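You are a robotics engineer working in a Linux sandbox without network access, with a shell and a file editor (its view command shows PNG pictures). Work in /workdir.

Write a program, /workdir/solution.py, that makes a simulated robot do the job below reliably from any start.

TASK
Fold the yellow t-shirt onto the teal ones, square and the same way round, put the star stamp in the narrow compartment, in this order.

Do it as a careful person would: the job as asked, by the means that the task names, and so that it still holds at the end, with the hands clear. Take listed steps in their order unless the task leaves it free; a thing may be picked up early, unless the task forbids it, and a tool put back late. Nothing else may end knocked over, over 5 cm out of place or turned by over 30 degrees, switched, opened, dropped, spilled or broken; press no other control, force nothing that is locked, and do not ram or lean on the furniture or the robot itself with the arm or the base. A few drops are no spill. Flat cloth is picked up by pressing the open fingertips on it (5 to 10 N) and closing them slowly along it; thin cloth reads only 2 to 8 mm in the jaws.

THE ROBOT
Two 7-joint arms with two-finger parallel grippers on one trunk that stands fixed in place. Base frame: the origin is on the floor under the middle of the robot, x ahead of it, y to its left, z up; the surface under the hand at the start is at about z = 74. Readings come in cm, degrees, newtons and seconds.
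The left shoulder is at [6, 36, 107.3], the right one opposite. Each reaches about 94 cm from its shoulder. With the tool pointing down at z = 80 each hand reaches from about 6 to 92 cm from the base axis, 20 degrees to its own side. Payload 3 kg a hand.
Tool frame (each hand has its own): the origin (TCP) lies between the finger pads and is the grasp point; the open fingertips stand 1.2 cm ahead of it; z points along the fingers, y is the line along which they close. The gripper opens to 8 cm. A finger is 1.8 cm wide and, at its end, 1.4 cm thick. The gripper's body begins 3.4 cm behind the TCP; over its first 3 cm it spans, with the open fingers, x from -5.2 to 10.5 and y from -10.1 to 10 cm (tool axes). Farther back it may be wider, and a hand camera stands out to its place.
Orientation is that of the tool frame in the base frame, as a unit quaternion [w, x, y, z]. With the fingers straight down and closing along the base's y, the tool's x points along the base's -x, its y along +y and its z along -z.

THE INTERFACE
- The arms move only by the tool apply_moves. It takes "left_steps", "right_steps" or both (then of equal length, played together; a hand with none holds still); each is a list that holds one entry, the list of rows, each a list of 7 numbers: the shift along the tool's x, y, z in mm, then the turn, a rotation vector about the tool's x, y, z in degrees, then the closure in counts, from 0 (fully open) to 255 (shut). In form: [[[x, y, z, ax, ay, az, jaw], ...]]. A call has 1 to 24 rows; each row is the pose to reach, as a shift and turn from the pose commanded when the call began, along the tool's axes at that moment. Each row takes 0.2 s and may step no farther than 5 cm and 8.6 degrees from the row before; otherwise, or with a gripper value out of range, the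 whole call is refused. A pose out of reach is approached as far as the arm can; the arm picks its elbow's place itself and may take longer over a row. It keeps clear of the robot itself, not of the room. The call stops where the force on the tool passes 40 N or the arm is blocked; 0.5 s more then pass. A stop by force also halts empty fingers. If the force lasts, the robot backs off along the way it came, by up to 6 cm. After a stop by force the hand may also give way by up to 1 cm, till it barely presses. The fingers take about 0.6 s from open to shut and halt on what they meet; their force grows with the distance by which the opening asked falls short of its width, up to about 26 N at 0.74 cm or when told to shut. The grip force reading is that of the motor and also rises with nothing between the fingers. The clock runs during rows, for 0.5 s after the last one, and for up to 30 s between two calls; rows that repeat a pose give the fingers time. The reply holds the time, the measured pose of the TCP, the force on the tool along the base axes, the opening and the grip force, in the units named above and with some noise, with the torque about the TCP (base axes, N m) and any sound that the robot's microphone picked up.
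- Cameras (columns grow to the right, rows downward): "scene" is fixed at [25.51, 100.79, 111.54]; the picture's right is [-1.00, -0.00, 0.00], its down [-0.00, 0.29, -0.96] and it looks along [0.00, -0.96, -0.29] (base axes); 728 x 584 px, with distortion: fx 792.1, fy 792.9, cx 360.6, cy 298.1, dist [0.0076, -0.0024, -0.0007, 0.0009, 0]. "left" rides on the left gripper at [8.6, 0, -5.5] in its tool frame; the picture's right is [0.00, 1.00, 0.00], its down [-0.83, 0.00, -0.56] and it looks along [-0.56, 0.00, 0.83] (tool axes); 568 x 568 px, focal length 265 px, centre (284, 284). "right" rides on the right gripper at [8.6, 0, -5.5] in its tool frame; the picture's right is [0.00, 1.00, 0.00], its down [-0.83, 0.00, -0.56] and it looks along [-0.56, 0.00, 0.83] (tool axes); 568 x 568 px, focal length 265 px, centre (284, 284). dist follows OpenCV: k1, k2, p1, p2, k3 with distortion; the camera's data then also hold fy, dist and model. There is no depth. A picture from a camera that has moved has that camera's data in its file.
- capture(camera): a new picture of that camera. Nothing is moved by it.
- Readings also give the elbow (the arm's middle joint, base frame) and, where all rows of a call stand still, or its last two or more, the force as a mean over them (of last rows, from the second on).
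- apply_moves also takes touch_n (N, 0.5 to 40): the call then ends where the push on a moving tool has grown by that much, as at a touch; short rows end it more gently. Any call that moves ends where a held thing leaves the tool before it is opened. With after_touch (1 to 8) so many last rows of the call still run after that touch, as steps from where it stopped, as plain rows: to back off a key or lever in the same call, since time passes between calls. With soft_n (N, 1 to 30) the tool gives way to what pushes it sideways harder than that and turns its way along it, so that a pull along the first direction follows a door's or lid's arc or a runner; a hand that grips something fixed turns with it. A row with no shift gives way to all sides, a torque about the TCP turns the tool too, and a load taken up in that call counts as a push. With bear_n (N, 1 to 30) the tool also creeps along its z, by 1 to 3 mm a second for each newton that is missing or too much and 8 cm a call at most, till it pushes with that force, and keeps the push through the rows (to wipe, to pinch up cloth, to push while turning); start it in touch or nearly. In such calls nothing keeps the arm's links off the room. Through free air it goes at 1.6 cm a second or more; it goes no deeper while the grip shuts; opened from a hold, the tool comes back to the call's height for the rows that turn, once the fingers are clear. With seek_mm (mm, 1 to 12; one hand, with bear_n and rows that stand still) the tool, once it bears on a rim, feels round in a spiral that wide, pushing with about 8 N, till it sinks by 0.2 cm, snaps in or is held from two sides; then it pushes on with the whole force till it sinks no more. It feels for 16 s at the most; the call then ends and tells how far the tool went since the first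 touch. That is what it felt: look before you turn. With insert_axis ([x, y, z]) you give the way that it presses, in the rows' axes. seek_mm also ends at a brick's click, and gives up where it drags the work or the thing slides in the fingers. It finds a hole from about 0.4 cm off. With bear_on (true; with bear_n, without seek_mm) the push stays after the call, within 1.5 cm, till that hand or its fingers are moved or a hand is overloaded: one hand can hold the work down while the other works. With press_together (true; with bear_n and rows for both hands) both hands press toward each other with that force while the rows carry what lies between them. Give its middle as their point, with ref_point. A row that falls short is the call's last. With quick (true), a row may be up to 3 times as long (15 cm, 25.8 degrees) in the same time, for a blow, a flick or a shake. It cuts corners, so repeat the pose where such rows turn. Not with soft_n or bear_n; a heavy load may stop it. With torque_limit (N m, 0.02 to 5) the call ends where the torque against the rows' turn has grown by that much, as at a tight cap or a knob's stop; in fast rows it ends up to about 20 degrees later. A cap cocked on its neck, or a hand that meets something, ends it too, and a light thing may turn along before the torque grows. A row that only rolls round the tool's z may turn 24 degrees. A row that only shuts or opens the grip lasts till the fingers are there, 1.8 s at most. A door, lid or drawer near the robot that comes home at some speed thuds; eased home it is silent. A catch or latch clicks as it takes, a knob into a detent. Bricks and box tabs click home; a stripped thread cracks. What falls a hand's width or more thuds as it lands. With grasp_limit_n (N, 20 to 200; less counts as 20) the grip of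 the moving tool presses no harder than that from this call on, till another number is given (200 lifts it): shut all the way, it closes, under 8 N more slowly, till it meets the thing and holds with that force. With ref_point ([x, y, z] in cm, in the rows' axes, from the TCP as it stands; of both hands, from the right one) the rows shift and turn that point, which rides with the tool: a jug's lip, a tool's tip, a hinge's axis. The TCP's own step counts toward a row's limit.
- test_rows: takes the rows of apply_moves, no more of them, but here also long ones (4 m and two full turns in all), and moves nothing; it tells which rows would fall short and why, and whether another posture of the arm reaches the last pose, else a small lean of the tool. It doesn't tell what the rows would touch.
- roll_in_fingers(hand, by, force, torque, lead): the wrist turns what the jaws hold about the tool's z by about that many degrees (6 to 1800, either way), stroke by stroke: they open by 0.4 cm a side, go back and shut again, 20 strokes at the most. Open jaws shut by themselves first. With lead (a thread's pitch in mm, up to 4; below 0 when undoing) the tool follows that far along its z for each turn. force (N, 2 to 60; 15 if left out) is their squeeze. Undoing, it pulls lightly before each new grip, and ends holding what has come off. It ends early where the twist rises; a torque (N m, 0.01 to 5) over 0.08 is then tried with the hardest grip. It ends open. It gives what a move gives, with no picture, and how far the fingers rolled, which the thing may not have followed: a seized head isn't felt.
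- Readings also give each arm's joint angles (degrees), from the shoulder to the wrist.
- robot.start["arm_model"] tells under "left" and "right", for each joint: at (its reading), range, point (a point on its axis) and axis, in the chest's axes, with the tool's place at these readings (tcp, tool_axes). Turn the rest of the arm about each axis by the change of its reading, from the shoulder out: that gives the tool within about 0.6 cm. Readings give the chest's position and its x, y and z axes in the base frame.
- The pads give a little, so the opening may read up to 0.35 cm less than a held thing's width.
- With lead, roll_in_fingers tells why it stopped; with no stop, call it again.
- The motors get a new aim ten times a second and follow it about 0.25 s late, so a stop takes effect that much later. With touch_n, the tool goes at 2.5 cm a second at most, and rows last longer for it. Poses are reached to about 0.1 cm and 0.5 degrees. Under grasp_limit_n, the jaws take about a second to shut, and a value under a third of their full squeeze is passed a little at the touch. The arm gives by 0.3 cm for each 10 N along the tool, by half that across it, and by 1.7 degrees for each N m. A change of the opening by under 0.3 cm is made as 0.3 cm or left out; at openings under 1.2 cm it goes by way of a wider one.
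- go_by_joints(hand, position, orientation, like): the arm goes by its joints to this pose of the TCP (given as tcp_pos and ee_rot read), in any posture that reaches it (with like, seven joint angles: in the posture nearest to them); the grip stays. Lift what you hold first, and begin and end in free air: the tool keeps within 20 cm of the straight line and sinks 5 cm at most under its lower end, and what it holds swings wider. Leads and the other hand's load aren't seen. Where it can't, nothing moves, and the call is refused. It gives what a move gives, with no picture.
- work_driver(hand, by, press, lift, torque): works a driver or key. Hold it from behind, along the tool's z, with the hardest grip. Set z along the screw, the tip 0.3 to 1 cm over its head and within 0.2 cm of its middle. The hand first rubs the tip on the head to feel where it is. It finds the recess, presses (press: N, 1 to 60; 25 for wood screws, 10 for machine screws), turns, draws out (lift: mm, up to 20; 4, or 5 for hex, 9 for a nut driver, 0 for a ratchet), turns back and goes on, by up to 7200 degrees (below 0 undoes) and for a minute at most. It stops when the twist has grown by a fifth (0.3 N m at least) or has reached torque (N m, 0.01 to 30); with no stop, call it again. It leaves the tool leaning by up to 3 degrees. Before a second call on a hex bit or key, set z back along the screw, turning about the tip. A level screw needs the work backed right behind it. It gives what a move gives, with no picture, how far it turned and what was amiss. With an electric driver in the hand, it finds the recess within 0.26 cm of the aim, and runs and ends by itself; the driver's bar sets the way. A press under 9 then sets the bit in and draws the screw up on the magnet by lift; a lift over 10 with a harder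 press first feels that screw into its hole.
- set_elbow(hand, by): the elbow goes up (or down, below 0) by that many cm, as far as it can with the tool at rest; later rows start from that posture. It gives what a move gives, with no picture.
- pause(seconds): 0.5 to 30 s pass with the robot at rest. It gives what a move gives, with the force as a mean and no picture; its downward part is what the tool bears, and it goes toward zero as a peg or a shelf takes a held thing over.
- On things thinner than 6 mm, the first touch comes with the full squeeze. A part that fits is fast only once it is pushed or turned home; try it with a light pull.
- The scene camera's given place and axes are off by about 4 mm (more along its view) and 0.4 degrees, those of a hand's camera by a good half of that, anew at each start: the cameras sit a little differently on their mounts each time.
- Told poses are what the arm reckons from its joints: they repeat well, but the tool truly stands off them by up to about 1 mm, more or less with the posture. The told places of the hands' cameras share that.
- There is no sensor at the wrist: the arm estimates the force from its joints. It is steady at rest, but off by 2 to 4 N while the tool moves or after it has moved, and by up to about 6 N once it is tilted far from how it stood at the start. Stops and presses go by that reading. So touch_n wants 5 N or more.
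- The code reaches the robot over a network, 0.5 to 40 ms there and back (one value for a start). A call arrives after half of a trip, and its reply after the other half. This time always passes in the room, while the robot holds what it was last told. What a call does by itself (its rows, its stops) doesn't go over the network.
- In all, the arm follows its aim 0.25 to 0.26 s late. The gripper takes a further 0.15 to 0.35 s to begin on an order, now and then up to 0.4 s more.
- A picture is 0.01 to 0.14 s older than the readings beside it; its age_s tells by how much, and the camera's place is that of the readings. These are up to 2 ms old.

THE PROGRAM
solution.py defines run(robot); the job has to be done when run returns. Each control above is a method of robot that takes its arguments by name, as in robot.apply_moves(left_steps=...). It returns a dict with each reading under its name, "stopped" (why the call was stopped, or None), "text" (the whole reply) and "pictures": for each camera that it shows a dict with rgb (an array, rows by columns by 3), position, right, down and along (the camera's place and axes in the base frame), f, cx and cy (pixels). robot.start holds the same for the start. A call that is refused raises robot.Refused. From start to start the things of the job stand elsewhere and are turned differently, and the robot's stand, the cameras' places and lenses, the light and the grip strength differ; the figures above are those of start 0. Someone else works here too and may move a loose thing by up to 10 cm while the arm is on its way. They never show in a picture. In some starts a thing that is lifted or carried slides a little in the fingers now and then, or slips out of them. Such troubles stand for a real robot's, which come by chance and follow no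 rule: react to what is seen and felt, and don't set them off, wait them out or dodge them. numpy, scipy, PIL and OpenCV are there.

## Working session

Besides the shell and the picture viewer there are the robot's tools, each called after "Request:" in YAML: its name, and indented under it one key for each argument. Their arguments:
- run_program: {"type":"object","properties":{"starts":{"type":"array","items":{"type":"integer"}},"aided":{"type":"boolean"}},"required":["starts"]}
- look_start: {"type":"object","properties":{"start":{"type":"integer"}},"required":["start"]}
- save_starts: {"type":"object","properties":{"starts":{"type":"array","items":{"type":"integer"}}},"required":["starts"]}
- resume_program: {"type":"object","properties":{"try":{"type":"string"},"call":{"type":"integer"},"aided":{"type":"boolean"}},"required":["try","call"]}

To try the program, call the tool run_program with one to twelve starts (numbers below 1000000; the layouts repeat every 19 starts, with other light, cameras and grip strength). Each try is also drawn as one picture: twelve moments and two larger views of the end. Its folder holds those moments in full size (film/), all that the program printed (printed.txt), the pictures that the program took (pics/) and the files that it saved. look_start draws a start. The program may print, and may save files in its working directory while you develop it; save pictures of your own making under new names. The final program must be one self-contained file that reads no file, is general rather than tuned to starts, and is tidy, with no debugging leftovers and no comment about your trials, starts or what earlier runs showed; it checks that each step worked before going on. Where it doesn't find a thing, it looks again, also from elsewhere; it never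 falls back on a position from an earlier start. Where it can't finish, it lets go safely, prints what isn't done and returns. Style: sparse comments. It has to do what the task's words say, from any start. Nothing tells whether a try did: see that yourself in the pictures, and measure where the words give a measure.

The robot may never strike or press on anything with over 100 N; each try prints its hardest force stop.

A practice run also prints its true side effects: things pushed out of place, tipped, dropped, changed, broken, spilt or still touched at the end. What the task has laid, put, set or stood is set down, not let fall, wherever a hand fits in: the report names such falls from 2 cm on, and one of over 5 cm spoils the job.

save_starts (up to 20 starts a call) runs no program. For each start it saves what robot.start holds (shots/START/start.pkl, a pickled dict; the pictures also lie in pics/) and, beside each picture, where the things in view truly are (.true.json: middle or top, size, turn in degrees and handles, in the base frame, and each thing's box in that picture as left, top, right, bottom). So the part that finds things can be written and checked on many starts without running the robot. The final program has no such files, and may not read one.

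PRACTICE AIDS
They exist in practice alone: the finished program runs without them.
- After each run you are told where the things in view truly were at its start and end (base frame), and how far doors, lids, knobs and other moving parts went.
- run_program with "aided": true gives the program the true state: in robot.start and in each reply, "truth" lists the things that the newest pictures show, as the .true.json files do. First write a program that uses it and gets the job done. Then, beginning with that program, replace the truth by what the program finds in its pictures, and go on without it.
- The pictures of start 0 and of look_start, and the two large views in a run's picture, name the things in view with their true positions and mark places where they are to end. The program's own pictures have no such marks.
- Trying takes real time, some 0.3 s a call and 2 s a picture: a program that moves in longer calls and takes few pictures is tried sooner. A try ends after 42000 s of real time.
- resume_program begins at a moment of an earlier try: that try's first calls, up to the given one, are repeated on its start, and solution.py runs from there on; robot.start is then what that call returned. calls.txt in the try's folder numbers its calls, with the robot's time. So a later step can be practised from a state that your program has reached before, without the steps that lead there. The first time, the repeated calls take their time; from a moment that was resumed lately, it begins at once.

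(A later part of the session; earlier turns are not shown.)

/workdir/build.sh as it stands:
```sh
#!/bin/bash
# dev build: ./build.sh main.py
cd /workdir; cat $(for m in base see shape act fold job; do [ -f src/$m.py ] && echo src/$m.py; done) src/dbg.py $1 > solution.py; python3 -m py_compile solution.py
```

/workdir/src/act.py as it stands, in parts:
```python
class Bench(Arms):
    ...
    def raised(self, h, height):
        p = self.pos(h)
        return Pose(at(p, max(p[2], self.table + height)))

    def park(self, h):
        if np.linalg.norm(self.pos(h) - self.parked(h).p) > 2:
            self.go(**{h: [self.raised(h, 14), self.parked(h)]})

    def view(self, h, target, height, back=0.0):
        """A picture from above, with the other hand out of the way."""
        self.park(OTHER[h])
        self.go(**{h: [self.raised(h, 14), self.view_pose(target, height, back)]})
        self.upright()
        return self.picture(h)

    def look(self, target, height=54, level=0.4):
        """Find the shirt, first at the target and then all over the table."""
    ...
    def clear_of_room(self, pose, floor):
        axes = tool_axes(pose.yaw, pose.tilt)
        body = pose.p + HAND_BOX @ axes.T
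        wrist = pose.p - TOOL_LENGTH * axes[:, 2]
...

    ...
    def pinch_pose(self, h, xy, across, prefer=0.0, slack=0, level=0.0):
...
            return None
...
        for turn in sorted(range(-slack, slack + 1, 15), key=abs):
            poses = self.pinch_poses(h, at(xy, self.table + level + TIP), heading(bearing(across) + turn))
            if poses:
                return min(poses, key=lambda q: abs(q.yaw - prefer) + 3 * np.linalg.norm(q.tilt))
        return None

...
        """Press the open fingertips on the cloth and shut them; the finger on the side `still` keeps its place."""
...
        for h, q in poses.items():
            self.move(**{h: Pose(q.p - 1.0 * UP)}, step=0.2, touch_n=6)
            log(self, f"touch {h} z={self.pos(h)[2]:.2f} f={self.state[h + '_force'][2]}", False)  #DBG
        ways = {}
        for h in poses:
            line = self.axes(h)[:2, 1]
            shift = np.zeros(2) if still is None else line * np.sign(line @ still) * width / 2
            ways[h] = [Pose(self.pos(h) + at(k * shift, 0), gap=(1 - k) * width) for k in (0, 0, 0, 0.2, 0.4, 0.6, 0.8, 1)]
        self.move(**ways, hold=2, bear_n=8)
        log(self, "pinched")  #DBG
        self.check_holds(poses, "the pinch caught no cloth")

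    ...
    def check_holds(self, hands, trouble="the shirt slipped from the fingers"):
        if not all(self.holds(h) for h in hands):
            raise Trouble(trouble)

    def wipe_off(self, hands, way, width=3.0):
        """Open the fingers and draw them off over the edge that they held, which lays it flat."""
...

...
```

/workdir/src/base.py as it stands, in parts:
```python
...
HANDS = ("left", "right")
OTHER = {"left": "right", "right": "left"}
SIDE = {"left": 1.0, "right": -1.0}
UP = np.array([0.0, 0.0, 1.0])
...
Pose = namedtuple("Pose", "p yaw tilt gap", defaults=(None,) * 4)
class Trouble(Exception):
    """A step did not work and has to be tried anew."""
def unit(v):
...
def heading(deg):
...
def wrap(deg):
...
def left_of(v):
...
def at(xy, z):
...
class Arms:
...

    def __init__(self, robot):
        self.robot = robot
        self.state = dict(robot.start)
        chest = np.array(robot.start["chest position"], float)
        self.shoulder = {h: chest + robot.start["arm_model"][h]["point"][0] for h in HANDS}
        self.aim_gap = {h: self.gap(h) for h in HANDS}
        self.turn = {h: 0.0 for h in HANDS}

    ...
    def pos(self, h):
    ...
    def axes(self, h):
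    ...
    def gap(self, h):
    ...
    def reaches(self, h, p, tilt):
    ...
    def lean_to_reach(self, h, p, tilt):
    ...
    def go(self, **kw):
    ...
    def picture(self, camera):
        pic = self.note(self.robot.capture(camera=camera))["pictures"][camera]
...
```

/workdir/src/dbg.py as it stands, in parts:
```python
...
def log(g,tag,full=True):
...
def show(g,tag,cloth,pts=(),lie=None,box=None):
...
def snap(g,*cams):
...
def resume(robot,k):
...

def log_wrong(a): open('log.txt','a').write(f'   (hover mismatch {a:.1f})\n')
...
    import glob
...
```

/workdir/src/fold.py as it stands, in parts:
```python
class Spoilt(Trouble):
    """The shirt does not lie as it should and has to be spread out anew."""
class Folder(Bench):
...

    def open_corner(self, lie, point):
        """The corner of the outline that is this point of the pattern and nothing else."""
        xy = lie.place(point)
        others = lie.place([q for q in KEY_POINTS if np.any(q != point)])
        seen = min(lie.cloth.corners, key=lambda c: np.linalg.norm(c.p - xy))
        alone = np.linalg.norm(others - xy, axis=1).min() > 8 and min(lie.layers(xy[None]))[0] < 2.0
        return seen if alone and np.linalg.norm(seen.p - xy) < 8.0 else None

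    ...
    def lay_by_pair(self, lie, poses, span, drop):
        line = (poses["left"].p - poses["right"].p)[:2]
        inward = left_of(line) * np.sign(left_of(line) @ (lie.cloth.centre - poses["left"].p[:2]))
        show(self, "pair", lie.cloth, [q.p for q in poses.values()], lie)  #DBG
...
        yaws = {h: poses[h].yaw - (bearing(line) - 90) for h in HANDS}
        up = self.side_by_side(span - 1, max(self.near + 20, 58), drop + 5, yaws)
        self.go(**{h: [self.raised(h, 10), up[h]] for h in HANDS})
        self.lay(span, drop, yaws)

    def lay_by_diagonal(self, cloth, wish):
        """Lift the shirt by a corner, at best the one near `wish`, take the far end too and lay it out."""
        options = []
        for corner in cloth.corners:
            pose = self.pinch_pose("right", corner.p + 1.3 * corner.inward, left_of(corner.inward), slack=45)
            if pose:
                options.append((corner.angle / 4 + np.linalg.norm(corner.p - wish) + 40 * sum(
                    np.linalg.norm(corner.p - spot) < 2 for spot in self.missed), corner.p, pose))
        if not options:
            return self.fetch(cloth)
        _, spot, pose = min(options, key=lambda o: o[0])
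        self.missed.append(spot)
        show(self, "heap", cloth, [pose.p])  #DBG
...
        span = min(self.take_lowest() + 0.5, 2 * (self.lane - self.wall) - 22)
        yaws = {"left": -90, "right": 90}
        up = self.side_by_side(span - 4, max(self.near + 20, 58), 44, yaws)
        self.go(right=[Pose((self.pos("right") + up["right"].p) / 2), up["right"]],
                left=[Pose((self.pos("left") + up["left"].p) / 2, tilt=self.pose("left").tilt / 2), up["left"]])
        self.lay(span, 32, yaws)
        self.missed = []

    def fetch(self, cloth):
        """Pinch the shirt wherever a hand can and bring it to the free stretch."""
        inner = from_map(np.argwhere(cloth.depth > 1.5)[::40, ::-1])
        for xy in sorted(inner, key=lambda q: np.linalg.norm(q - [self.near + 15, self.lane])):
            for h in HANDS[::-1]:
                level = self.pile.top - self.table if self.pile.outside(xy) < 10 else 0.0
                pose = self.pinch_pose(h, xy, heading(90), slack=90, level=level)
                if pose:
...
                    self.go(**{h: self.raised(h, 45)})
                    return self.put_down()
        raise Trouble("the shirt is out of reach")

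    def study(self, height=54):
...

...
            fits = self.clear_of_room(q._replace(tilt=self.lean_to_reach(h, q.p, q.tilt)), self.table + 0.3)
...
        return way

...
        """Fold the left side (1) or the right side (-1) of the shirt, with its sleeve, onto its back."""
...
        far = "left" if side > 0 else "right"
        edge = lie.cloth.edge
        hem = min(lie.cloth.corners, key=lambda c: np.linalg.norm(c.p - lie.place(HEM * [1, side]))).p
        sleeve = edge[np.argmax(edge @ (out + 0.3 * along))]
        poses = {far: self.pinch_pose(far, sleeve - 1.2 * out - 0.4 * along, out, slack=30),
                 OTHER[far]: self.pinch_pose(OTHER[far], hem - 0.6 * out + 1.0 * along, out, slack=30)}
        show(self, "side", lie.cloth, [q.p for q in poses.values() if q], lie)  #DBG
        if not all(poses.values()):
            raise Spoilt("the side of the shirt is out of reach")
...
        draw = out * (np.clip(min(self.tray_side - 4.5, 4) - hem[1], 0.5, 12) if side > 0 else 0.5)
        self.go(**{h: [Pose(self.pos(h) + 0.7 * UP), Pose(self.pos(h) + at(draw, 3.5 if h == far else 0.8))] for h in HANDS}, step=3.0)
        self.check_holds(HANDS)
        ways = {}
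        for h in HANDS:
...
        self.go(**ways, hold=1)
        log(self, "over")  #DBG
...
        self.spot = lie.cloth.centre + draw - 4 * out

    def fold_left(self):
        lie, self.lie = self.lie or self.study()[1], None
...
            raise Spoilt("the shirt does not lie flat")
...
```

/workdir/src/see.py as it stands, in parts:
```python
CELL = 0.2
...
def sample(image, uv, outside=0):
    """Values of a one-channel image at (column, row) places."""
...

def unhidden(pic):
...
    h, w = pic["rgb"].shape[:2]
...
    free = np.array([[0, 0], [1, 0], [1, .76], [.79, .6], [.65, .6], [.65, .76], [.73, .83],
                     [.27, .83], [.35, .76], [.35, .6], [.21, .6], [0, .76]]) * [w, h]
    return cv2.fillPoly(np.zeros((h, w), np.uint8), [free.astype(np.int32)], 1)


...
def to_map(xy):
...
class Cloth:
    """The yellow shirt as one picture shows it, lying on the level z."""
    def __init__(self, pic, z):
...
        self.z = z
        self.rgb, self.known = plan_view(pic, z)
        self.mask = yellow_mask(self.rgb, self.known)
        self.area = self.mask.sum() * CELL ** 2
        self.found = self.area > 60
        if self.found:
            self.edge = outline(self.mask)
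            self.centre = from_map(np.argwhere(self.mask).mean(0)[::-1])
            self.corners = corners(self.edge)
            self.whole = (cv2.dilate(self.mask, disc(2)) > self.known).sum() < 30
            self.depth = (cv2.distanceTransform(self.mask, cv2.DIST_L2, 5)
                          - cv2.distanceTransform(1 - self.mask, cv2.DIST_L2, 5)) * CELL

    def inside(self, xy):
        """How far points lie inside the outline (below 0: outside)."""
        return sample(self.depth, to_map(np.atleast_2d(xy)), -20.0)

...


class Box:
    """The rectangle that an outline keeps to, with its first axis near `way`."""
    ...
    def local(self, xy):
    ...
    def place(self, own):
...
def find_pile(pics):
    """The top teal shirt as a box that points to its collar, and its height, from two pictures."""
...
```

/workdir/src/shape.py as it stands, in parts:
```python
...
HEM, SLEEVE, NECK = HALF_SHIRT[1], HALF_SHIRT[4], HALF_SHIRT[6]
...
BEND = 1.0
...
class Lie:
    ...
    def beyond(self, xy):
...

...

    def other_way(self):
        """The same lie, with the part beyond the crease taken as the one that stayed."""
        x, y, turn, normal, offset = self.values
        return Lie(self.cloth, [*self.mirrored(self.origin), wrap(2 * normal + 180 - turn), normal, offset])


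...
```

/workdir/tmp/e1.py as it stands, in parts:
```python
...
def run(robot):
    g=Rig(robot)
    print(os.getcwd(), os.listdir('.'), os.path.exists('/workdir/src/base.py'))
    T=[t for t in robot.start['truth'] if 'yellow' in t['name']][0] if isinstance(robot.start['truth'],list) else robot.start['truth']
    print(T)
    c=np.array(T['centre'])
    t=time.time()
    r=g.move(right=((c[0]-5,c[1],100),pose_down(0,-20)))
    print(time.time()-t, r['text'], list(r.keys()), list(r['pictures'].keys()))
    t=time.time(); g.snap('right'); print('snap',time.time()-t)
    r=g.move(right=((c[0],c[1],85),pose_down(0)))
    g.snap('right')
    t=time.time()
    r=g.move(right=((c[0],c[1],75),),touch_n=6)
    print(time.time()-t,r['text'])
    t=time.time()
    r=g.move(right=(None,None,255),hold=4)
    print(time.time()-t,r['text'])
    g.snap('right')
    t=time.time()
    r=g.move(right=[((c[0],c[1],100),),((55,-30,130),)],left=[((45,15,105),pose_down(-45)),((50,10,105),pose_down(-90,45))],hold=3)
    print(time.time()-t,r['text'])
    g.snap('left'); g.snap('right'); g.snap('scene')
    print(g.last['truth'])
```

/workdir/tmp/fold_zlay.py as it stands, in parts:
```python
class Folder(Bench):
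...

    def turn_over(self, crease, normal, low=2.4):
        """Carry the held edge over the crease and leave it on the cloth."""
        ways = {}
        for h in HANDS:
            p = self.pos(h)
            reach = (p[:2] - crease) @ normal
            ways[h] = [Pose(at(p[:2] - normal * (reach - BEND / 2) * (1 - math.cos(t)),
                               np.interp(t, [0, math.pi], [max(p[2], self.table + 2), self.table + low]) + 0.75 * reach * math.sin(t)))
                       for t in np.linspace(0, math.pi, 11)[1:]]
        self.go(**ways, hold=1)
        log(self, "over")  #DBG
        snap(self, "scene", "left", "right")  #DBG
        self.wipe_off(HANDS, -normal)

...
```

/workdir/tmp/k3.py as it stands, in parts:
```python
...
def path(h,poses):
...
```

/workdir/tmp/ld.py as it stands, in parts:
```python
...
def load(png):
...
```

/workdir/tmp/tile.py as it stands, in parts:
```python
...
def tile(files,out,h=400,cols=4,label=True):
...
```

```bash
cd /workdir && python3 - <<'E'
def sub(f,a,b):
    s=open(f).read(); assert s.count(a)==1,(f,a,s.count(a)); open(f,'w').write(s.replace(a,b))
sub('src/see.py','''def unhidden(pic):
    """The part of a hand camera's picture that the open hand leaves free."""
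    h, w = pic["rgb"].shape[:2]
''','''def unhidden(pic):
    """The part of a hand camera's picture that the hand leaves free."""
    h, w = pic["rgb"].shape[:2]
    if pic.get("gap", 8) < 7.5:
        return np.repeat(np.arange(h)[:, None] < 0.59 * h, w, 1).astype(np.uint8)
''')
sub('src/see.py','''        self.pic = pic
        self.rgb, self.known''','''        self.pic = pic  #DBG
        self.z = z
        self.rgb, self.known''')
sub('src/see.py','''        return sample(self.depth, to_map(np.atleast_2d(xy)), -20.0)
''','''        return sample(self.depth, to_map(np.atleast_2d(xy)), -20.0)

    def has_moved(self, pic):
        """Whether a later picture shows cloth well outside this outline, or none well inside it."""
        now = Cloth(pic, self.z)
        wrong = (now.known > 0) & np.where(now.mask > 0, self.depth < -1.8, self.depth > 1.8)
        log_wrong(wrong.sum() * CELL ** 2)  #DBG
        return wrong.sum() * CELL ** 2 > 10
''')
sub('src/base.py','return {k: np.asarray(v) for k, v in pic.items()}','return {k: np.asarray(v) for k, v in pic.items()} | {"gap": self.gap(camera)}')
sub('src/shape.py','''    def other_way(self):''','''    def crease_at(self, along):
        """How far to the left of the shirt's middle the crease runs."""
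        return -self.beyond(self.origin + along * self.axes[0]) / (self.normal @ self.axes[1] + 1e-9)

    def other_way(self):''')
sub('src/act.py','''    def pinch(self, poses, width=4.0, above=1.0, still=None):
        """Press the open fingertips on the cloth and shut them; the finger on the side `still` keeps its place."""
        self.go(**{h: [self.raised(h, 10), q._replace(p=q.p + 9 * UP, gap=width), Pose(q.p + above * UP)] for h, q in poses.items()})
''','''    def pinch(self, poses, cloth=None, width=3.5, above=1.0, still=None):
        """Press the open fingertips on the cloth and shut them; the finger on the side `still` keeps its place."""
        self.go(**{h: [self.raised(h, 10), q._replace(p=q.p + 10 * UP, gap=width)] for h, q in poses.items()})
        if cloth is not None and cloth.has_moved(self.picture(next(iter(poses)))):
            raise Trouble("the shirt has been moved")
        self.go(**{h: Pose(q.p + above * UP) for h, q in poses.items()})
''')
sub('src/act.py','''        if xy[0] < self.near + 1:
            return None
''','''        if xy[0] < self.near - 1:
            return None
        xy = np.array([max(xy[0], self.near + 1.5), xy[1]])
''')
s=open('src/fold.py').read()
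s=s.replace('self.pinch(poses, 3.6, still=inward)','self.pinch(poses, lie.cloth, still=inward)').replace('self.pinch({"right": pose}, 3.8, 3.0)','self.pinch({"right": pose}, width=3.8, above=3.0)').replace('self.pinch({h: pose}, 5.0, 6.0)','self.pinch({h: pose}, width=5.0, above=6.0)')
s=s.replace('''    def open_corner(''','''    def __init__(self, robot):
        super().__init__(robot)
        self.spot = np.array([62.0, -42.0])
        self.missed = []
        self.lie = None

    def open_corner(''')
s=s[:s.index('    def turn_over(')]+'''    def arc(self, h, start, end, shares, low, lean=0.0):
        """Poses on the arch from start to end that rolls a flap over, as far as the hand can follow it."""
        first, way = self.pose(h), []
        reach, across = np.linalg.norm(end - start) / 2, unit(end - start)
        for k in shares:
            z = self.table + 2 + k * (low - 2) + 0.75 * reach * math.sin(k * math.pi)
            q = Pose(at(start + across * reach * (1 - math.cos(k * math.pi)), z), first.yaw, (1 - k) * first.tilt - k * lean * across)
            fits = self.clear_of_room(q._replace(tilt=self.lean_to_reach(h, q.p, q.tilt)), self.table + 0.3)
            way.append(q if fits or not way else way[-1])
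        return way

    def fold_side(self, lie, side, crease, along):
        """Fold the left side (1) or the right side (-1) of the shirt, with its sleeve, onto its back."""
        out = side * left_of(along)
        far = "left" if side > 0 else "right"
        edge = lie.cloth.edge
        hem = min(lie.cloth.corners, key=lambda c: np.linalg.norm(c.p - lie.place(HEM * [1, side]))).p
        sleeve = edge[np.argmax(edge @ (out + 0.3 * along))]
        poses = {far: self.pinch_pose(far, sleeve - 1.2 * out - 0.4 * along, out, slack=30),
                 OTHER[far]: self.pinch_pose(OTHER[far], hem - 0.6 * out + 1.0 * along, out, slack=30)}
        show(self, "side", lie.cloth, [q.p for q in poses.values() if q], lie)  #DBG
        if not all(poses.values()):
            raise Spoilt("the side of the shirt is out of reach")
        self.pinch(poses, lie.cloth, still=-out)
        draw = out * (np.clip(min(self.tray_side - 4.5, 4) - hem[1], 0.5, 12) if side > 0 else 0.5)
        self.go(**{h: [Pose(self.pos(h) + 0.7 * UP), Pose(self.pos(h) + at(draw, 3.5 if h == far else 0.8))] for h in HANDS}, step=3.0)
        self.check_holds(HANDS)
        ways = {}
        for h in HANDS:
            start = self.pos(h)[:2]
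            end = start - out * (2 * (start - crease - draw) @ out - BEND)
            ways[h] = self.arc(h, start, end, np.linspace(0.1, 1, 10), 2.3, 18 if side < 0 and h != far else 0)
        self.go(**ways, hold=1)
        log(self, "over")  #DBG
        self.wipe_off(HANDS, -out)
        self.spot = lie.cloth.centre + draw - 4 * out

    def fold_left(self):
        lie, self.lie = self.lie or self.study()[1], None
        if lie is None or not lie.is_flat or abs(wrap(lie.values[2])) > 20:
            raise Spoilt("the shirt does not lie flat")
        self.fold_side(lie, 1, lie.origin + lie.axes[1] * (self.pile.size[1] / 2 - 0.1), lie.axes[0])
        return True

    def fold_right(self):
        cloth, lie = self.study(50)
        half = self.pile.size[1] / 2
        off = [] if lie is None else [lie.crease_at(along) - half - BEND / 2 for along in (0, NECK[0])]
        log(self, f"left crease off {np.round(off, 1)}", False)  #DBG
        if not off or max(np.abs(off)) > 3.5:
            show(self, "bad", cloth, lie=lie)  #DBG
            raise Spoilt("the left side is not folded well")
        self.fold_side(lie, -1, lie.origin + [NECK[0], 0.1 - half + 0.6 * off[1]] @ lie.axes, -left_of(lie.normal))
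        return True

    def folded(self, length, height, level):
        """The shirt and its box, if it is a rectangle of this length and of the pile's width."""
        cloth = self.look(self.spot, height, level)
        self.spot = cloth.centre
        box = Box(cloth.edge, heading(0))
        show(self, "box", cloth, box=box)  #DBG
        log(self, f"box {box.centre.round(1)} {box.turn:.1f} {box.size.round(1)} ends {box.end(-1):.1f} {box.end(1):.1f} bulge {box.bulge:.1f} dent {box.dent:.1f}")  #DBG
        if abs(box.end(1) - box.end(-1) - length) > 3.0 or abs(box.size[1] - self.pile.size[1] - 0.7) > 2.6 or box.bulge > 2.5:
            raise Spoilt("the shirt is not folded square")
        return cloth, box

    @property
    def pile_length(self):
        return self.pile.end(1) - self.pile.end(-1) + 0.4

    def fold_half(self):
        """Draw the strip within the left hand's reach and lay its hem just short of the collar."""
        cloth, strip = self.folded(NECK[0], 45, 0.8)
        along, hem, neck = strip.axes[0], strip.end(-1), strip.end(1)
        poses = {h: self.pinch_pose(h, strip.place([hem + 0.8, SIDE[h] * 7.7]), along, strip.turn - 90 * SIDE[h]) for h in HANDS}
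        if not all(poses.values()):
            raise Spoilt("the hem is out of reach")
        self.pinch(poses, cloth, still=along)
        held = {h: strip.local(self.pos(h)[:2]) for h in HANDS}
        grip = np.mean([own[0] for own in held.values()])
        for draw in np.arange(0.0, 24.0, 0.5):
            if (self.reaches("left", at(strip.place([neck - draw - 1.5, 0]), self.table + 2), -5 * along)
                    or strip.place([neck - draw - self.pile_length, 0])[0] < self.near + 3):
                break
        height = float(np.clip((max(self.near - 4, 29) - strip.place([grip - draw, 0])[0]) / 0.42, 3, 19))
        back = grip - draw + 0.42 * height
        self.go(**{h: [Pose(self.pos(h) + UP), Pose(at(strip.place([back, held[h][1]]), self.table + 1 + height))] for h in HANDS}, step=3.0)
        log(self, f"drawn {draw} at height {height:.1f}")  #DBG
        self.check_holds(HANDS)

        def arch(tip, shares):
            end = tip - 2.0 - (grip - hem)
            start = grip + tip - neck
            return {h: self.arc(h, strip.place([start, held[h][1]]), strip.place([end, held[h][1]]), shares, 3.0) for h in HANDS}

        self.go(**arch(neck - draw, [0.45, 0.55, 0.65]), hold=2)
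        views = [Cloth(self.picture(h), cloth.z - 0.4) for h in HANDS]
        tips = [strip.local(view.edge)[:, 0].max() for view in views if view.found]
        log(self, f"neck seen {np.round(tips, 1)} expected {neck - draw:.1f}")  #DBG
        tip = float(np.median([t for t in tips if abs(t - neck + draw) < 7] or [neck - draw]))
        self.go(**arch(tip, [0.75, 0.85, 0.93, 1.0]), step=3.5, hold=1)
        log(self, "halved")  #DBG
        self.wipe_off(HANDS, along)
        self.spot = strip.place([tip - self.pile_length / 2, 0])
        return True

    def stack(self):
        """Lift the packet by its open end, turn it round and lay it on the pile, fold first."""
        self.find_pile()
        cloth, packet = self.folded(self.pile_length, 36, 1.0)
        along, end = packet.axes[0], packet.end(1)
        pose = self.pinch_pose("left", packet.place([end - 3.6, 0]), along, packet.turn - 90, level=0.3)
        if pose is None:
            raise Spoilt("the folded shirt is out of reach")
        self.park("right")
        self.pinch({"left": pose._replace(tilt=pose.tilt - 4 * along)}, cloth, width=3.6, above=2.5, still=-along)
        grip = packet.local(self.pos("left")[:2])[0]
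        hang = grip - packet.end(-1)
        self.go(left=[Pose(at(packet.place([grip - back * hang, 0]), self.table + 2 + up * hang), tilt=[0, 0])
                      for back, up in ((0.02, 0.1), (0.2, 0.45), (0.55, 0.8), (0.9, 1.1), (1.0, 1.5))], step=3.5, hold=2)
        log(self, "lifted")  #DBG
        snap(self, "scene")  #DBG
        self.check_holds(["left"])
        pile, yaw = self.pile, pose.yaw + 180 + wrap(self.pile.turn - packet.turn)
        foot = (pile.end(1) + pile.end(-1) - (end - packet.end(-1))) / 2
        self.go(left=Pose(at(pile.place([foot - 0.5, 0]), pile.top + hang + 7), yaw), ease=True, hold=5)
        log(self, "turned")  #DBG
        snap(self, "scene")  #DBG
        self.check_holds(["left"])
        self.go(left=[Pose(at(pile.place([foot + ahead * hang, 0]), pile.top + 2.6 + up * hang))
                      for ahead, up in ((-0.03, 1.0), (0.05, 0.87), (0.42, 0.62), (0.86, 0.22), (1.0, 0.0))], step=2.5, hold=1)
        log(self, "stacked")  #DBG
        snap(self, "scene")  #DBG
        self.wipe_off(["left"], pile.axes[0])
        return True
'''
open('src/fold.py','w').write(s)
open('src/dbg.py','a').write('''
def log_wrong(a): open('log.txt','a').write(f'   (hover mismatch {a:.1f})\\n')
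def pile_of(g,k,run='011'):
    import glob
    fs=sorted(glob.glob(f'/workdir/runs/{run}_start{k}/pics/*left.png'))[1:3]
    pics=[{**{a:np.array(v) if isinstance(v,list) else v for a,v in json.load(open(f[:-4]+'.json')).items()},'rgb':cv2.imread(f)[:,:,::-1].copy()} for f in fs]
    g.pile=find_pile(pics)
''')
E
cat > tmp/e8.py <<'E'


def run(robot):
    g = resume(robot,3); g.near,g.wall=24.6,-69.4; pile_of(g,3); g.spot=np.array([57,-13.])
    try:
        g.fold_half(); log(g,'HALF DONE')
        g.stack()
        cloth=Cloth(g.view('left',g.pile.centre,34),g.pile.top+0.8); show(g,'end',cloth,box=g.pile); snap(g,'scene'); log(g,'end')
    except Trouble as e:
        log(g, "TROUBLE " + str(e)); print("TROUBLE", e)
E
./build.sh tmp/e8.py
```

```text
(no output)
```

Request:
resume_program:
  try: "011_start3"
  call: 69
  aided: true

```text
start 3: the program crashed; ended at 234 s after 33 calls; force stops 0; side effects: tee is still touched; picture: runs/014_start3/film.png
truly, at the start (base frame, cm): yellow t-shirt middle [63.2, -49.6, 76.2], its own corners (two of the hem, then the upper outer ends) [[58.2, -52.0, 74.3], [63.6, -49.0, 74.2], [66.6, -55.7, 74.1], [58.6, -38.2, 74.2]], the middle of its top edge [67.7, -46.0, 74.2], 22% lying open; star stamp middle [32.0, 45.9, 77.1], turned -84.0 degrees; narrow compartment top [31.7, 24.3, 74.5], turned -91.0 degrees; folded teal t-shirt middle [47.6, 23.9, 77.6], turned -90.0 degrees; folded teal t-shirt middle [48.3, 23.9, 75.5], turned -91.0 degrees; shirt tray middle [44.5, 24.1, 74.8], turned -91.0 degrees
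truly, at the end (base frame, cm): yellow t-shirt middle [45.8, -12.3, 90.5], its own corners (two of the hem, then the upper outer ends) [[49.8, -13.8, 97.6], [48.3, -11.1, 100.1], [44.9, -16.5, 93.7], [46.3, -7.4, 93.4]], the middle of its top edge [45.8, -12.5, 98.7], 12% lying open; star stamp middle [32.0, 45.9, 77.1], turned -84.0 degrees; narrow compartment top [31.7, 24.3, 74.5], turned -91.0 degrees; folded teal t-shirt middle [47.6, 23.9, 77.6], turned -90.0 degrees; folded teal t-shirt middle [48.3, 23.9, 75.5], turned -91.0 degrees
Traceback (most recent call last):
  File "solution.py", line 1100, in run
    g.stack()
    ~~~~~~~^^
  File "solution.py", line 1024, in stack
    snap(self, "scene")  #DBG
    ~~~~^^^^^^^^^^^^^^^
  File "solution.py", line 1080, in snap
    for c in cams: g.picture(c)
                   ~~~~~~~~~^^^
  File "solution.py", line 199, in picture
    return {k: np.asarray(v) for k, v in pic.items()} | {"gap": self.gap(camera)}
                                                                ~~~~~~~~^^^^^^^^
  File "solution.py", line 83, in gap
    return self.state[h + "_finger_gap"]
           ~~~~~~~~~~^^^^^^^^^^^^^^^^^^^
KeyError: 'scene_finger_gap'
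```

```bash
cd /workdir && sed -i 's/for c in cams: g.picture(c)/for c in cams: g.robot.capture(camera=c); g.ncall+=1/' src/dbg.py; cut -c1-200 runs/014_start3/log.txt | sed -E 's/ r=[0-9]+//'; ls runs/014_start3/pics/*.png | xargs -n1 basename | paste -sd' '; tail -12 runs/014_start3/calls.txt | paste -sd'|'; python3 - <<'E'
import sys,glob,cv2; sys.path.insert(0,'tmp')
from tile import tile
d='runs/014_start3/'
p=sorted(glob.glob(d+'pics/*.png'))
hand=[f for f in p if 'scene' not in f]
sc=cv2.imread([f for f in p if 'scene' in f][-1])
tile([d+'v02_box.png']+hand[-6:-4]+[sc[50:400,200:550]],'tmp/t.png',380,4)
E
```

```text
[box [ 56.  -12.5] -1.6 [42.3 18.1] ends -21.6 22.1 bulge 0.9 dent 1.2] t=167.4 c=3 L=[60.0,46.2,96.0] 8.0 R=[61.2,-13.0,111.5] 8.0 j=[-38,9,28,-6][34,17,-15,17]
     own=[[35.5,-14.8,75.6],[35.2,-8.2,75.3],[68.5,-17.1,75.2],[68.3,-7.4,75.6]] neck=[77.4,-13.2,74.2] open=0.53 top=76.7
   (hover mismatch 0.1)
[touch left z=75.67 f=2.5] t=174.6 c=7
[touch right z=75.58 f=2.3] t=176.4 c=8
[pinched] t=179.6 c=9 L=[37.2,-4.4,75.6] 0.27 R=[36.8,-19.7,75.5] 0.3 j=[15,36,31,-6][31,19,1,-75]
     own=[[37.0,-15.6,76.9],[35.6,-7.5,75.8],[68.2,-17.1,75.2],[67.9,-7.5,75.7]] neck=[77.1,-13.3,74.2] open=0.52 top=76.9
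[drawn 12.0 at height 9.6] t=181.2 c=10 L=[29.3,-4.1,84.3] 0.27 R=[28.8,-19.5,84.3] 0.3 j=[7,18,49,-10][51,-9,-17,-49]
     own=[[28.1,-15.2,83.9],[27.9,-7.4,83.5],[58.8,-16.3,75.2],[58.5,-6.7,75.7]] neck=[67.7,-12.4,74.2] open=0.51 top=84.9
[neck seen [12.6 12.5] expected 10.1] t=183.5 c=13 L=[51.7,-4.8,88.9] 0.27 R=[51.3,-20.0,88.8] 0.3 j=[1,33,43,-30][42,9,-22,-71]
     own=[[53.5,-16.6,88.5],[50.4,-8.3,89.0],[58.8,-16.3,75.1],[58.5,-6.7,75.7]] neck=[67.7,-12.4,74.2] open=0.33 top=89.5
[halved] t=186.1 c=14 L=[64.2,-5.2,77.0] 0.27 R=[63.8,-20.4,77.0] 0.3 j=[6,62,38,-35][31,38,-16,-86]
     own=[[66.2,-17.5,76.4],[65.5,-8.3,77.6],[58.9,-16.3,75.0],[58.7,-6.7,75.3]] neck=[67.7,-12.4,74.2] open=0.28 top=78.1
[HALF DONE] t=194.1 c=15 L=[68.0,-5.2,85.9] 3.02 R=[67.6,-20.5,86.0] 3.01 j=[0,65,54,-36][32,32,-18,-83]
     own=[[66.8,-17.4,74.8],[66.3,-9.2,75.2],[58.9,-16.3,75.0],[58.5,-6.7,75.4]] neck=[67.6,-12.4,74.2] open=0.28 top=78.0
[upright left [-117.3,41.2,131.9,135.3,-27.4,81.4,29.7] -> [3.5,-25.7,0.2,137.0,0.8,73.9,3.5]] t=206.3 c=18
[upright right [35.1,12.1,-46.5,125.4,12.3,46.9,-19.1] -> [-3.5,8.5,-7.2,125.4,2.0,46.3,-11.9]] t=208.2 c=19
[pile [47.29 24.14] 0.8 [20.65 17.41] ends -10.52 11.11 top 77.54] t=209.8 c=22
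[box [ 56.7 -12.2] 0.5 [21.3 19. ] ends -10.9 11.6 bulge 1.0 dent 1.0] t=215.1 c=25 L=[60.0,45.9,96.0] 8.0 R=[63.8,-12.5,102.0] 8.0 j=[-5,8,-5,-12][15,26,6,20]
     own=[[66.8,-17.4,74.8],[66.3,-9.2,75.2],[58.9,-16.3,75.0],[58.5,-6.7,75.4]] neck=[67.6,-12.4,74.2] open=0.28 top=78.0
   (hover mismatch 0.0)
[touch left z=75.71 f=0.2] t=227.2 c=30
[pinched] t=229.8 c=31 L=[63.2,-12.2,75.6] 0.62 R=[60.0,-45.9,96.0] 8.0 j=[29,65,17,-43][-4,8,-7,-11]
     own=[[66.4,-16.8,75.2],[65.6,-9.6,75.4],[58.9,-16.4,75.0],[58.6,-6.8,75.4]] neck=[64.5,-12.5,74.1] open=0.26 top=77.6
[lifted] t=233.9 c=32 L=[45.7,-12.4,101.6] 0.35 R=[60.0,-45.9,96.0] 8.0 j=[28,18,25,-33][-4,8,-7,-11]
     own=[[49.8,-13.7,97.6],[48.3,-11.1,100.1],[44.9,-16.6,93.7],[46.3,-7.4,93.3]] neck=[45.8,-12.5,98.7] open=0.12 top=102.4
092_right.png 095_right.png 098_left.png 106_left.png 107_right.png 116_left.png 118_left.png 121_right.png 125_left.png 131_scene.png
91 209.8 s capture|92 212.6 s apply_moves|93 215.1 s apply_moves|94 215.2 s capture|95 218.4 s apply_moves|96 222.5 s apply_moves|97 222.5 s capture|98 223.6 s apply_moves|99 227.2 s apply_moves|100 229.8 s apply_moves|101 233.9 s apply_moves|102 233.9 s capture
```

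View /workdir/tmp/t.png

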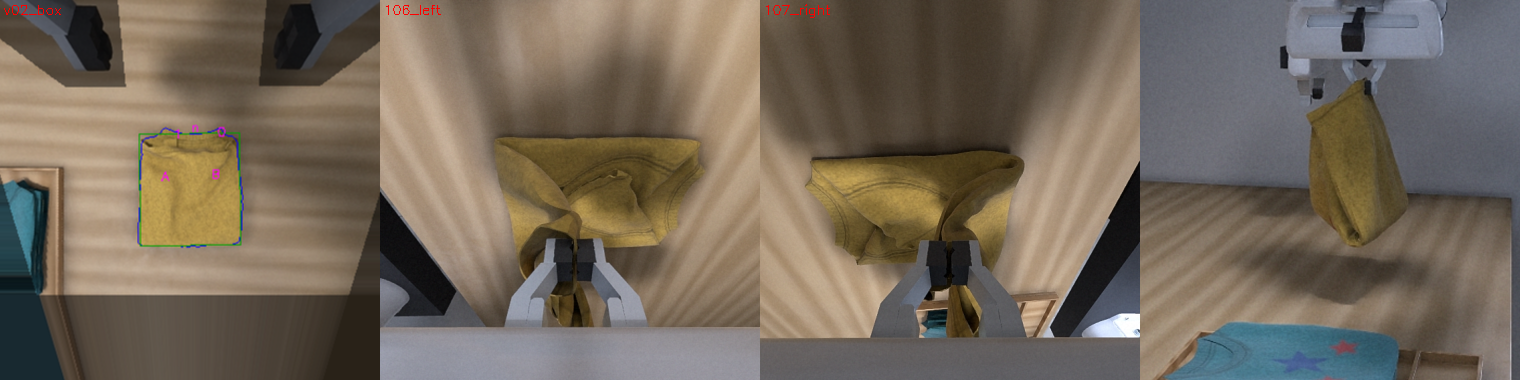

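```bash
cd /workdir && sed -i "s/        g.fold_half(); log(g,'HALF DONE')/        g.find_pile=lambda: None; g.spot=np.array([57,-12.])/" tmp/e8.py && ./build.sh tmp/e8.py
```

```text
(no output)
```

Request:
resume_program:
  try: "014_start3"
  call: 84
  aided: true

```text
start 3: the program ran to its end; ended at 244 s after 22 calls; force stops 0; side effects: none; picture: runs/015_start3/film.png
truly, at the start (base frame, cm): yellow t-shirt middle [63.2, -49.6, 76.2], its own corners (two of the hem, then the upper outer ends) [[58.2, -52.0, 74.3], [63.6, -49.0, 74.2], [66.6, -55.7, 74.1], [58.6, -38.2, 74.2]], the middle of its top edge [67.7, -46.0, 74.2], 22% lying open; star stamp middle [32.0, 45.9, 77.1], turned -84.0 degrees; narrow compartment top [31.7, 24.3, 74.5], turned -91.0 degrees; folded teal t-shirt middle [47.6, 23.9, 77.6], turned -90.0 degrees; folded teal t-shirt middle [48.3, 23.9, 75.5], turned -91.0 degrees; shirt tray middle [44.5, 24.1, 74.8], turned -91.0 degrees
truly, at the end (base frame, cm): yellow t-shirt middle [46.2, 23.4, 80.6], its own corners (two of the hem, then the upper outer ends) [[55.7, 26.6, 79.9], [55.9, 20.4, 80.3], [48.3, 28.1, 79.8], [48.3, 18.8, 79.6]], the middle of its top edge [53.9, 24.2, 79.4], 24% lying open; star stamp middle [32.0, 45.9, 77.1], turned -84.0 degrees; narrow compartment top [31.7, 24.3, 74.5], turned -91.0 degrees; folded teal t-shirt middle [47.6, 23.9, 77.6], turned -90.0 degrees; folded teal t-shirt middle [48.3, 23.9, 75.5], turned -91.0 degrees; shirt tray middle [44.5, 24.1, 74.8], turned -91.0 degrees
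```

```bash
cd /workdir; cat > tmp/v1.py <<'E'
import sys,glob,cv2; sys.path.insert(0,'tmp')
from tile import tile
d=f'runs/{sys.argv[1]}/'
p=sorted(glob.glob(d+'pics/*.png'))
sc=[cv2.imread(f)[60:460,150:550] for f in p if 'scene' in f and '000_' not in f]
e=cv2.imread(sorted(glob.glob(d+'v*end.png'))[-1])[80:280,80:280]
tile(sc+[e],'tmp/t.png',380,int(sys.argv[2]) if len(sys.argv)>2 else 3)
E
cut -c1-200 runs/015_start3/log.txt | sed -E 's/ r=[0-9]+//; s/ R=\S+ \S+//' | tail -12; python3 tmp/v1.py 015_start3
```

```text
   (hover mismatch 0.0)
[touch left z=75.70 f=1.4] t=217.9 c=10
[pinched] t=220.5 c=11 L=[63.1,-12.2,75.6] 0.66 j=[29,64,17,-44][2,8,-13,-12]
     own=[[66.5,-16.8,75.1],[65.5,-9.6,75.4],[58.8,-16.4,75.0],[58.5,-6.8,75.4]] neck=[64.5,-12.4,74.1] open=0.26 top=77.6
[lifted] t=223.8 c=12 L=[45.7,-12.2,101.5] 0.35 j=[27,18,25,-34][2,8,-13,-12]
     own=[[49.8,-13.1,97.6],[48.1,-10.5,100.1],[45.3,-16.4,93.5],[45.7,-7.0,93.2]] neck=[45.8,-12.2,98.6] open=0.12 top=102.3
[turned] t=232.5 c=15 L=[35.8,24.0,101.9] 0.35 j=[3,-40,19,101][2,8,-13,-12]
     own=[[31.7,25.5,97.7],[33.3,22.3,100.3],[36.6,28.1,93.7],[35.5,18.7,93.5]] neck=[35.5,23.9,99.1] open=0.12 top=102.6
[stacked] t=236.3 c=17 L=[53.5,24.4,80.4] 0.43 j=[1,21,11,111][2,8,-13,-12]
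     own=[[50.9,24.1,81.2],[53.5,21.1,81.4],[46.7,28.1,79.9],[47.1,18.9,79.6]] neck=[52.1,24.2,78.9] open=0.21 top=85.8
[end] t=243.9 c=22 L=[53.9,24.1,100.1] 7.95 j=[-2,6,15,12][2,8,-13,-12]
     own=[[55.7,26.6,79.9],[55.9,20.4,80.3],[48.3,28.1,79.8],[48.3,18.8,79.6]] neck=[53.9,24.2,79.4] open=0.24 top=85.3
```

View /workdir/tmp/t.png

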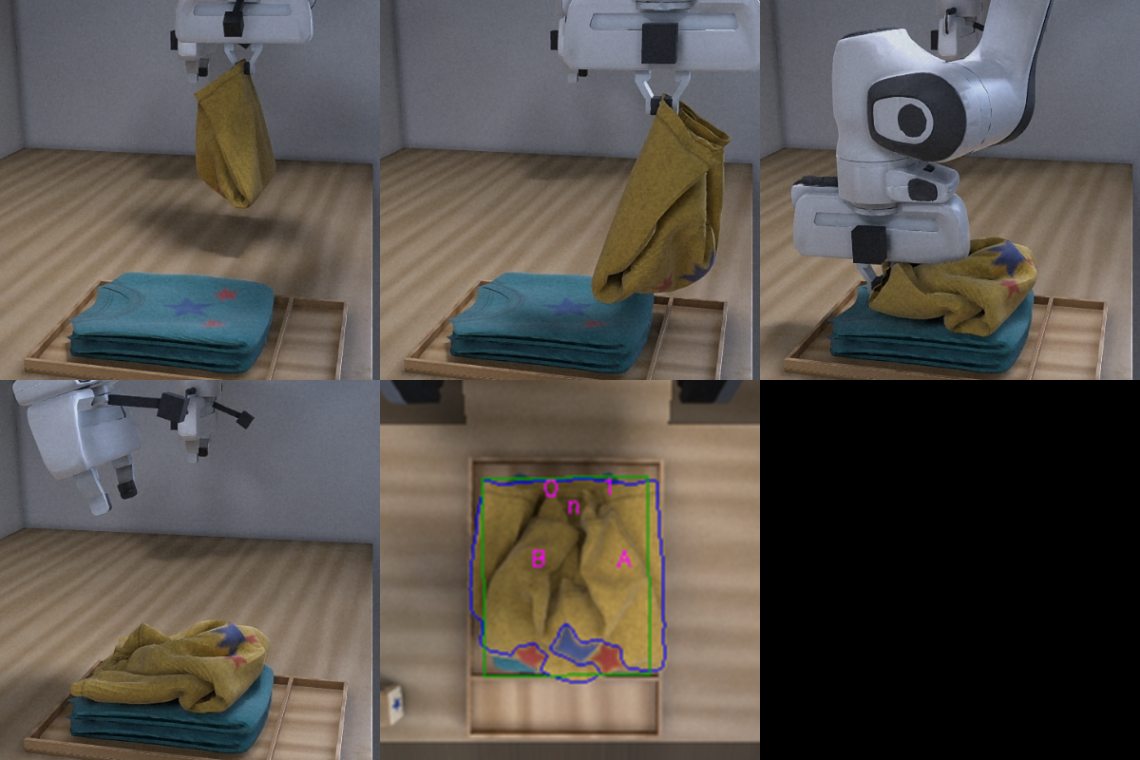

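```bash
cd /workdir
cat > tmp/e9.py <<'E'


def turn_round(self):
    cloth, packet = self.folded(self.pile_length, 36, 1.0)
    along = packet.axes[0]
    pose = self.pinch_pose("right", packet.place([packet.end(-1) + 0.9, 0]), heading(packet.turn + 15), packet.turn - 75)
    log(self, f"pose {pose}", False)
    self.pinch({"right": pose}, cloth, above=2.0, still=along)
    pivot = packet.place([8.0, 0])
    radius = np.linalg.norm(self.pos("right")[:2] - pivot)
    z = self.pos("right")[2] + 0.5
    for part in (np.arange(0, 91, 15), np.arange(105, 181, 15)):
        self.go(right=[Pose(at(pivot - radius * heading(packet.turn + a), z), pose.yaw + a) for a in part], step=3.0)
        log(self, "spun"); snap(self, "scene")
    self.wipe_off(["right"], along)
    self.spot = pivot + 7 * along


def stack2(self):
    cloth, packet = self.folded(self.pile_length, 36, 1.0)
    along, end = packet.axes[0], packet.end(-1)
    poses = {h: self.pinch_pose(h, packet.place([-packet.size[0] / 2 + 1.0, SIDE[h] * 7.5]), along, packet.turn - 90 * SIDE[h], level=0.3) for h in HANDS}
    poses = {h: q._replace(tilt=q.tilt + 5 * along) for h, q in poses.items()}
    self.pinch(poses, cloth, width=3.8, above=2.5, still=along)
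    held = {h: packet.local(self.pos(h)[:2]) for h in HANDS}
    grip = np.mean([own[0] for own in held.values()])
    hang = packet.end(1) - grip
    self.go(**{h: [Pose(at(packet.place([grip + back * hang, held[h][1]]), self.table + 2 + up * hang), tilt=[0, 0])
                  for back, up in ((0.02, 0.1), (0.2, 0.45), (0.55, 0.8), (0.9, 1.1), (1.0, 1.5))] for h in HANDS}, step=3.5, hold=2)
    log(self, "lifted"); snap(self, "scene")
    self.check_holds(HANDS)
    pile = self.pile
    foot = (pile.end(1) + pile.end(-1) - (packet.end(1) - end)) / 2
    self.go(**{h: Pose(at(pile.place([foot - 0.5, held[h][1]]), pile.top + hang + 7), pile.turn - 90 * SIDE[h]) for h in HANDS}, ease=True, hold=5)
    log(self, "over pile"); snap(self, "scene")
    self.check_holds(HANDS)
    self.go(**{h: [Pose(at(pile.place([foot + ahead * hang, held[h][1]]), pile.top + 2.6 + up * hang))
                  for ahead, up in ((-0.03, 1.0), (0.05, 0.87), (0.42, 0.62), (0.86, 0.22), (1.0, 0.0))] for h in HANDS}, step=2.5, hold=1)
    log(self, "stacked"); snap(self, "scene")
    self.wipe_off(HANDS, pile.axes[0])


def run(robot):
    g = resume(robot,3); g.near,g.wall=24.6,-69.4; pile_of(g,3); g.spot=np.array([57,-12.])
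    try:
        turn_round(g)
        stack2(g)
        cloth=Cloth(g.view('left',g.pile.centre,34),g.pile.top+0.8); show(g,'end',cloth,box=g.pile); snap(g,'scene'); log(g,'end')
    except Trouble as e:
        log(g, "TROUBLE " + str(e)); print("TROUBLE", e)
E
./build.sh tmp/e9.py
cat > tmp/v1.py <<'E'
import sys,glob,cv2; sys.path.insert(0,'tmp')
from tile import tile
d=sorted(glob.glob('runs/*'))[-1]+'/' if sys.argv[1]=='last' else f'runs/{sys.argv[1]}/'
p=sorted(glob.glob(d+'pics/*.png'))
sc=[cv2.imread(f)[100:440,140:480] for f in p if 'scene' in f and '000_' not in f]
e=[cv2.imread(f)[85:275,85:275] for f in sorted(glob.glob(d+'v*.png'))]
tile(e+sc,'tmp/t.png',330,int(sys.argv[2]) if len(sys.argv)>2 else 3)
E
```

```text
(no output)
```

Request:
resume_program:
  try: "014_start3"
  call: 84
  aided: true

```text
start 3: the program ran to its end; ended at 270 s after 34 calls; force stops 0; side effects: none; picture: runs/016_start3/film.png
truly, at the start (base frame, cm): yellow t-shirt middle [63.2, -49.6, 76.2], its own corners (two of the hem, then the upper outer ends) [[58.2, -52.0, 74.3], [63.6, -49.0, 74.2], [66.6, -55.7, 74.1], [58.6, -38.2, 74.2]], the middle of its top edge [67.7, -46.0, 74.2], 22% lying open; star stamp middle [32.0, 45.9, 77.1], turned -84.0 degrees; narrow compartment top [31.7, 24.3, 74.5], turned -91.0 degrees; folded teal t-shirt middle [47.6, 23.9, 77.6], turned -90.0 degrees; folded teal t-shirt middle [48.3, 23.9, 75.5], turned -91.0 degrees; shirt tray middle [44.5, 24.1, 74.8], turned -91.0 degrees
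truly, at the end (base frame, cm): yellow t-shirt middle [47.5, 17.3, 79.0], its own corners (two of the hem, then the upper outer ends) [[56.7, 30.4, 79.9], [56.4, 21.7, 79.6], [44.0, 11.6, 76.1], [51.9, 11.0, 77.7]], the middle of its top edge [48.5, 3.9, 74.2], 31% lying open; star stamp middle [32.0, 45.9, 77.1], turned -84.0 degrees; narrow compartment top [31.7, 24.3, 74.5], turned -91.0 degrees; folded teal t-shirt middle [47.6, 23.9, 77.6], turned -90.0 degrees; folded teal t-shirt middle [48.3, 23.9, 75.5], turned -91.0 degrees; shirt tray middle [44.5, 24.1, 74.8], turned -91.0 degrees
```

```bash
cd /workdir; cut -c1-200 runs/016_start3/log.txt | sed -E 's/ r=[0-9]+//; s/ j=.*//' | grep -v -E "upright|hover" | tail -26; python3 tmp/v1.py last 5
```

```text
[box [ 56.7 -12.3] 0.2 [21.3 19. ] ends -10.8 11.6 bulge 1.0 dent 1.0] t=205.6 c=5 L=[60.0,46.0,95.8] 8.0 R=[63.5,-12.0,102.2] 7.98
     own=[[66.8,-17.4,74.8],[66.3,-9.2,75.2],[58.9,-16.3,75.0],[58.5,-6.7,75.4]] neck=[67.6,-12.4,74.2] open=0.28 top=78.0
[pose Pose(p=array([ 46.89291195,-12.3085248 , 75.4       ]),yaw=np.float64(-74.75974737153635),tilt=array([0.,0.]),gap=None)] t=205.6 c=5
[touch right z=75.92 f=1.3] t=212.4 c=9
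[pinched] t=214.9 c=10 L=[60.0,46.0,95.8] 8.0 R=[48.6,-11.8,75.7] 0.38
     own=[[66.8,-17.4,74.8],[66.3,-9.0,75.0],[58.9,-16.3,75.0],[58.6,-6.6,75.4]] neck=[67.6,-12.4,74.2] open=0.27 top=78.0
[spun] t=219.3 c=11 L=[60.0,46.0,95.8] 8.0 R=[64.8,-28.4,75.8] 0.38
     own=[[68.6,-9.3,74.7],[60.2,-10.6,75.0],[68.1,-17.2,75.0],[58.6,-18.5,75.4]] neck=[63.6,-8.9,74.2] open=0.27 top=77.8
[spun] t=223.5 c=13 L=[60.0,46.0,95.8] 8.0 R=[80.9,-12.2,76.1] 0.38
     own=[[61.6,-9.7,74.7],[63.3,-18.1,74.9],[69.5,-9.9,75.0],[71.2,-19.2,75.4]] neck=[61.4,-14.7,74.2] open=0.27 top=77.8
[box [ 73.4 -14. ] 6.8 [22.2 18.8] ends -12.1 11.3 bulge 1.0 dent 1.0] t=230.2 c=17 L=[60.0,46.0,95.8] 8.0 R=[66.3,-12.1,105.2] 7.98
     own=[[62.8,-9.4,74.7],[64.5,-17.9,74.8],[70.7,-9.8,75.0],[72.3,-19.1,75.5]] neck=[62.4,-14.5,74.2] open=0.28 top=77.8
[touch left z=75.97 f=1.2] t=239.6 c=21
[touch right z=75.91 f=4.7] t=243.0 c=22
[pinched] t=245.6 c=23 L=[64.5,-7.6,76.0] 0.66 R=[66.2,-22.4,75.9] 0.21
     own=[[63.4,-9.2,74.3],[64.7,-18.7,75.6],[70.8,-9.9,75.1],[72.2,-19.2,75.5]] neck=[62.9,-14.3,74.3] open=0.28 top=77.6
[lifted] t=249.2 c=24 L=[84.0,-5.3,104.6] 0.29 R=[85.7,-20.0,105.0] 0.19
     own=[[83.9,-6.9,103.4],[84.2,-16.4,103.5],[72.4,-9.6,75.0],[73.3,-19.1,75.7]] neck=[64.0,-14.1,74.2] open=0.29 top=104.3
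[over pile] t=254.6 c=26 L=[35.3,31.5,103.7] 0.29 R=[35.5,16.6,103.9] 0.19
     own=[[34.4,30.1,102.4],[34.1,19.7,101.8],[43.9,11.6,76.2],[51.4,10.9,77.8]] neck=[48.6,3.9,74.2] open=0.26 top=103.3
[stacked] t=258.6 c=28 L=[55.3,31.6,80.5] 0.29 R=[55.4,16.8,80.4] 0.19
     own=[[54.3,30.1,79.3],[55.4,20.7,79.5],[44.0,11.6,76.1],[51.9,11.0,77.7]] neck=[48.5,3.9,74.2] open=0.3 top=84.2
[end] t=270.2 c=34 L=[53.7,24.2,100.1] 7.98 R=[59.9,-45.9,96.0] 7.97
     own=[[56.7,30.4,79.9],[56.4,21.7,79.6],[44.0,11.6,76.1],[51.9,11.0,77.7]] neck=[48.5,3.9,74.2] open=0.31 top=84.1
```

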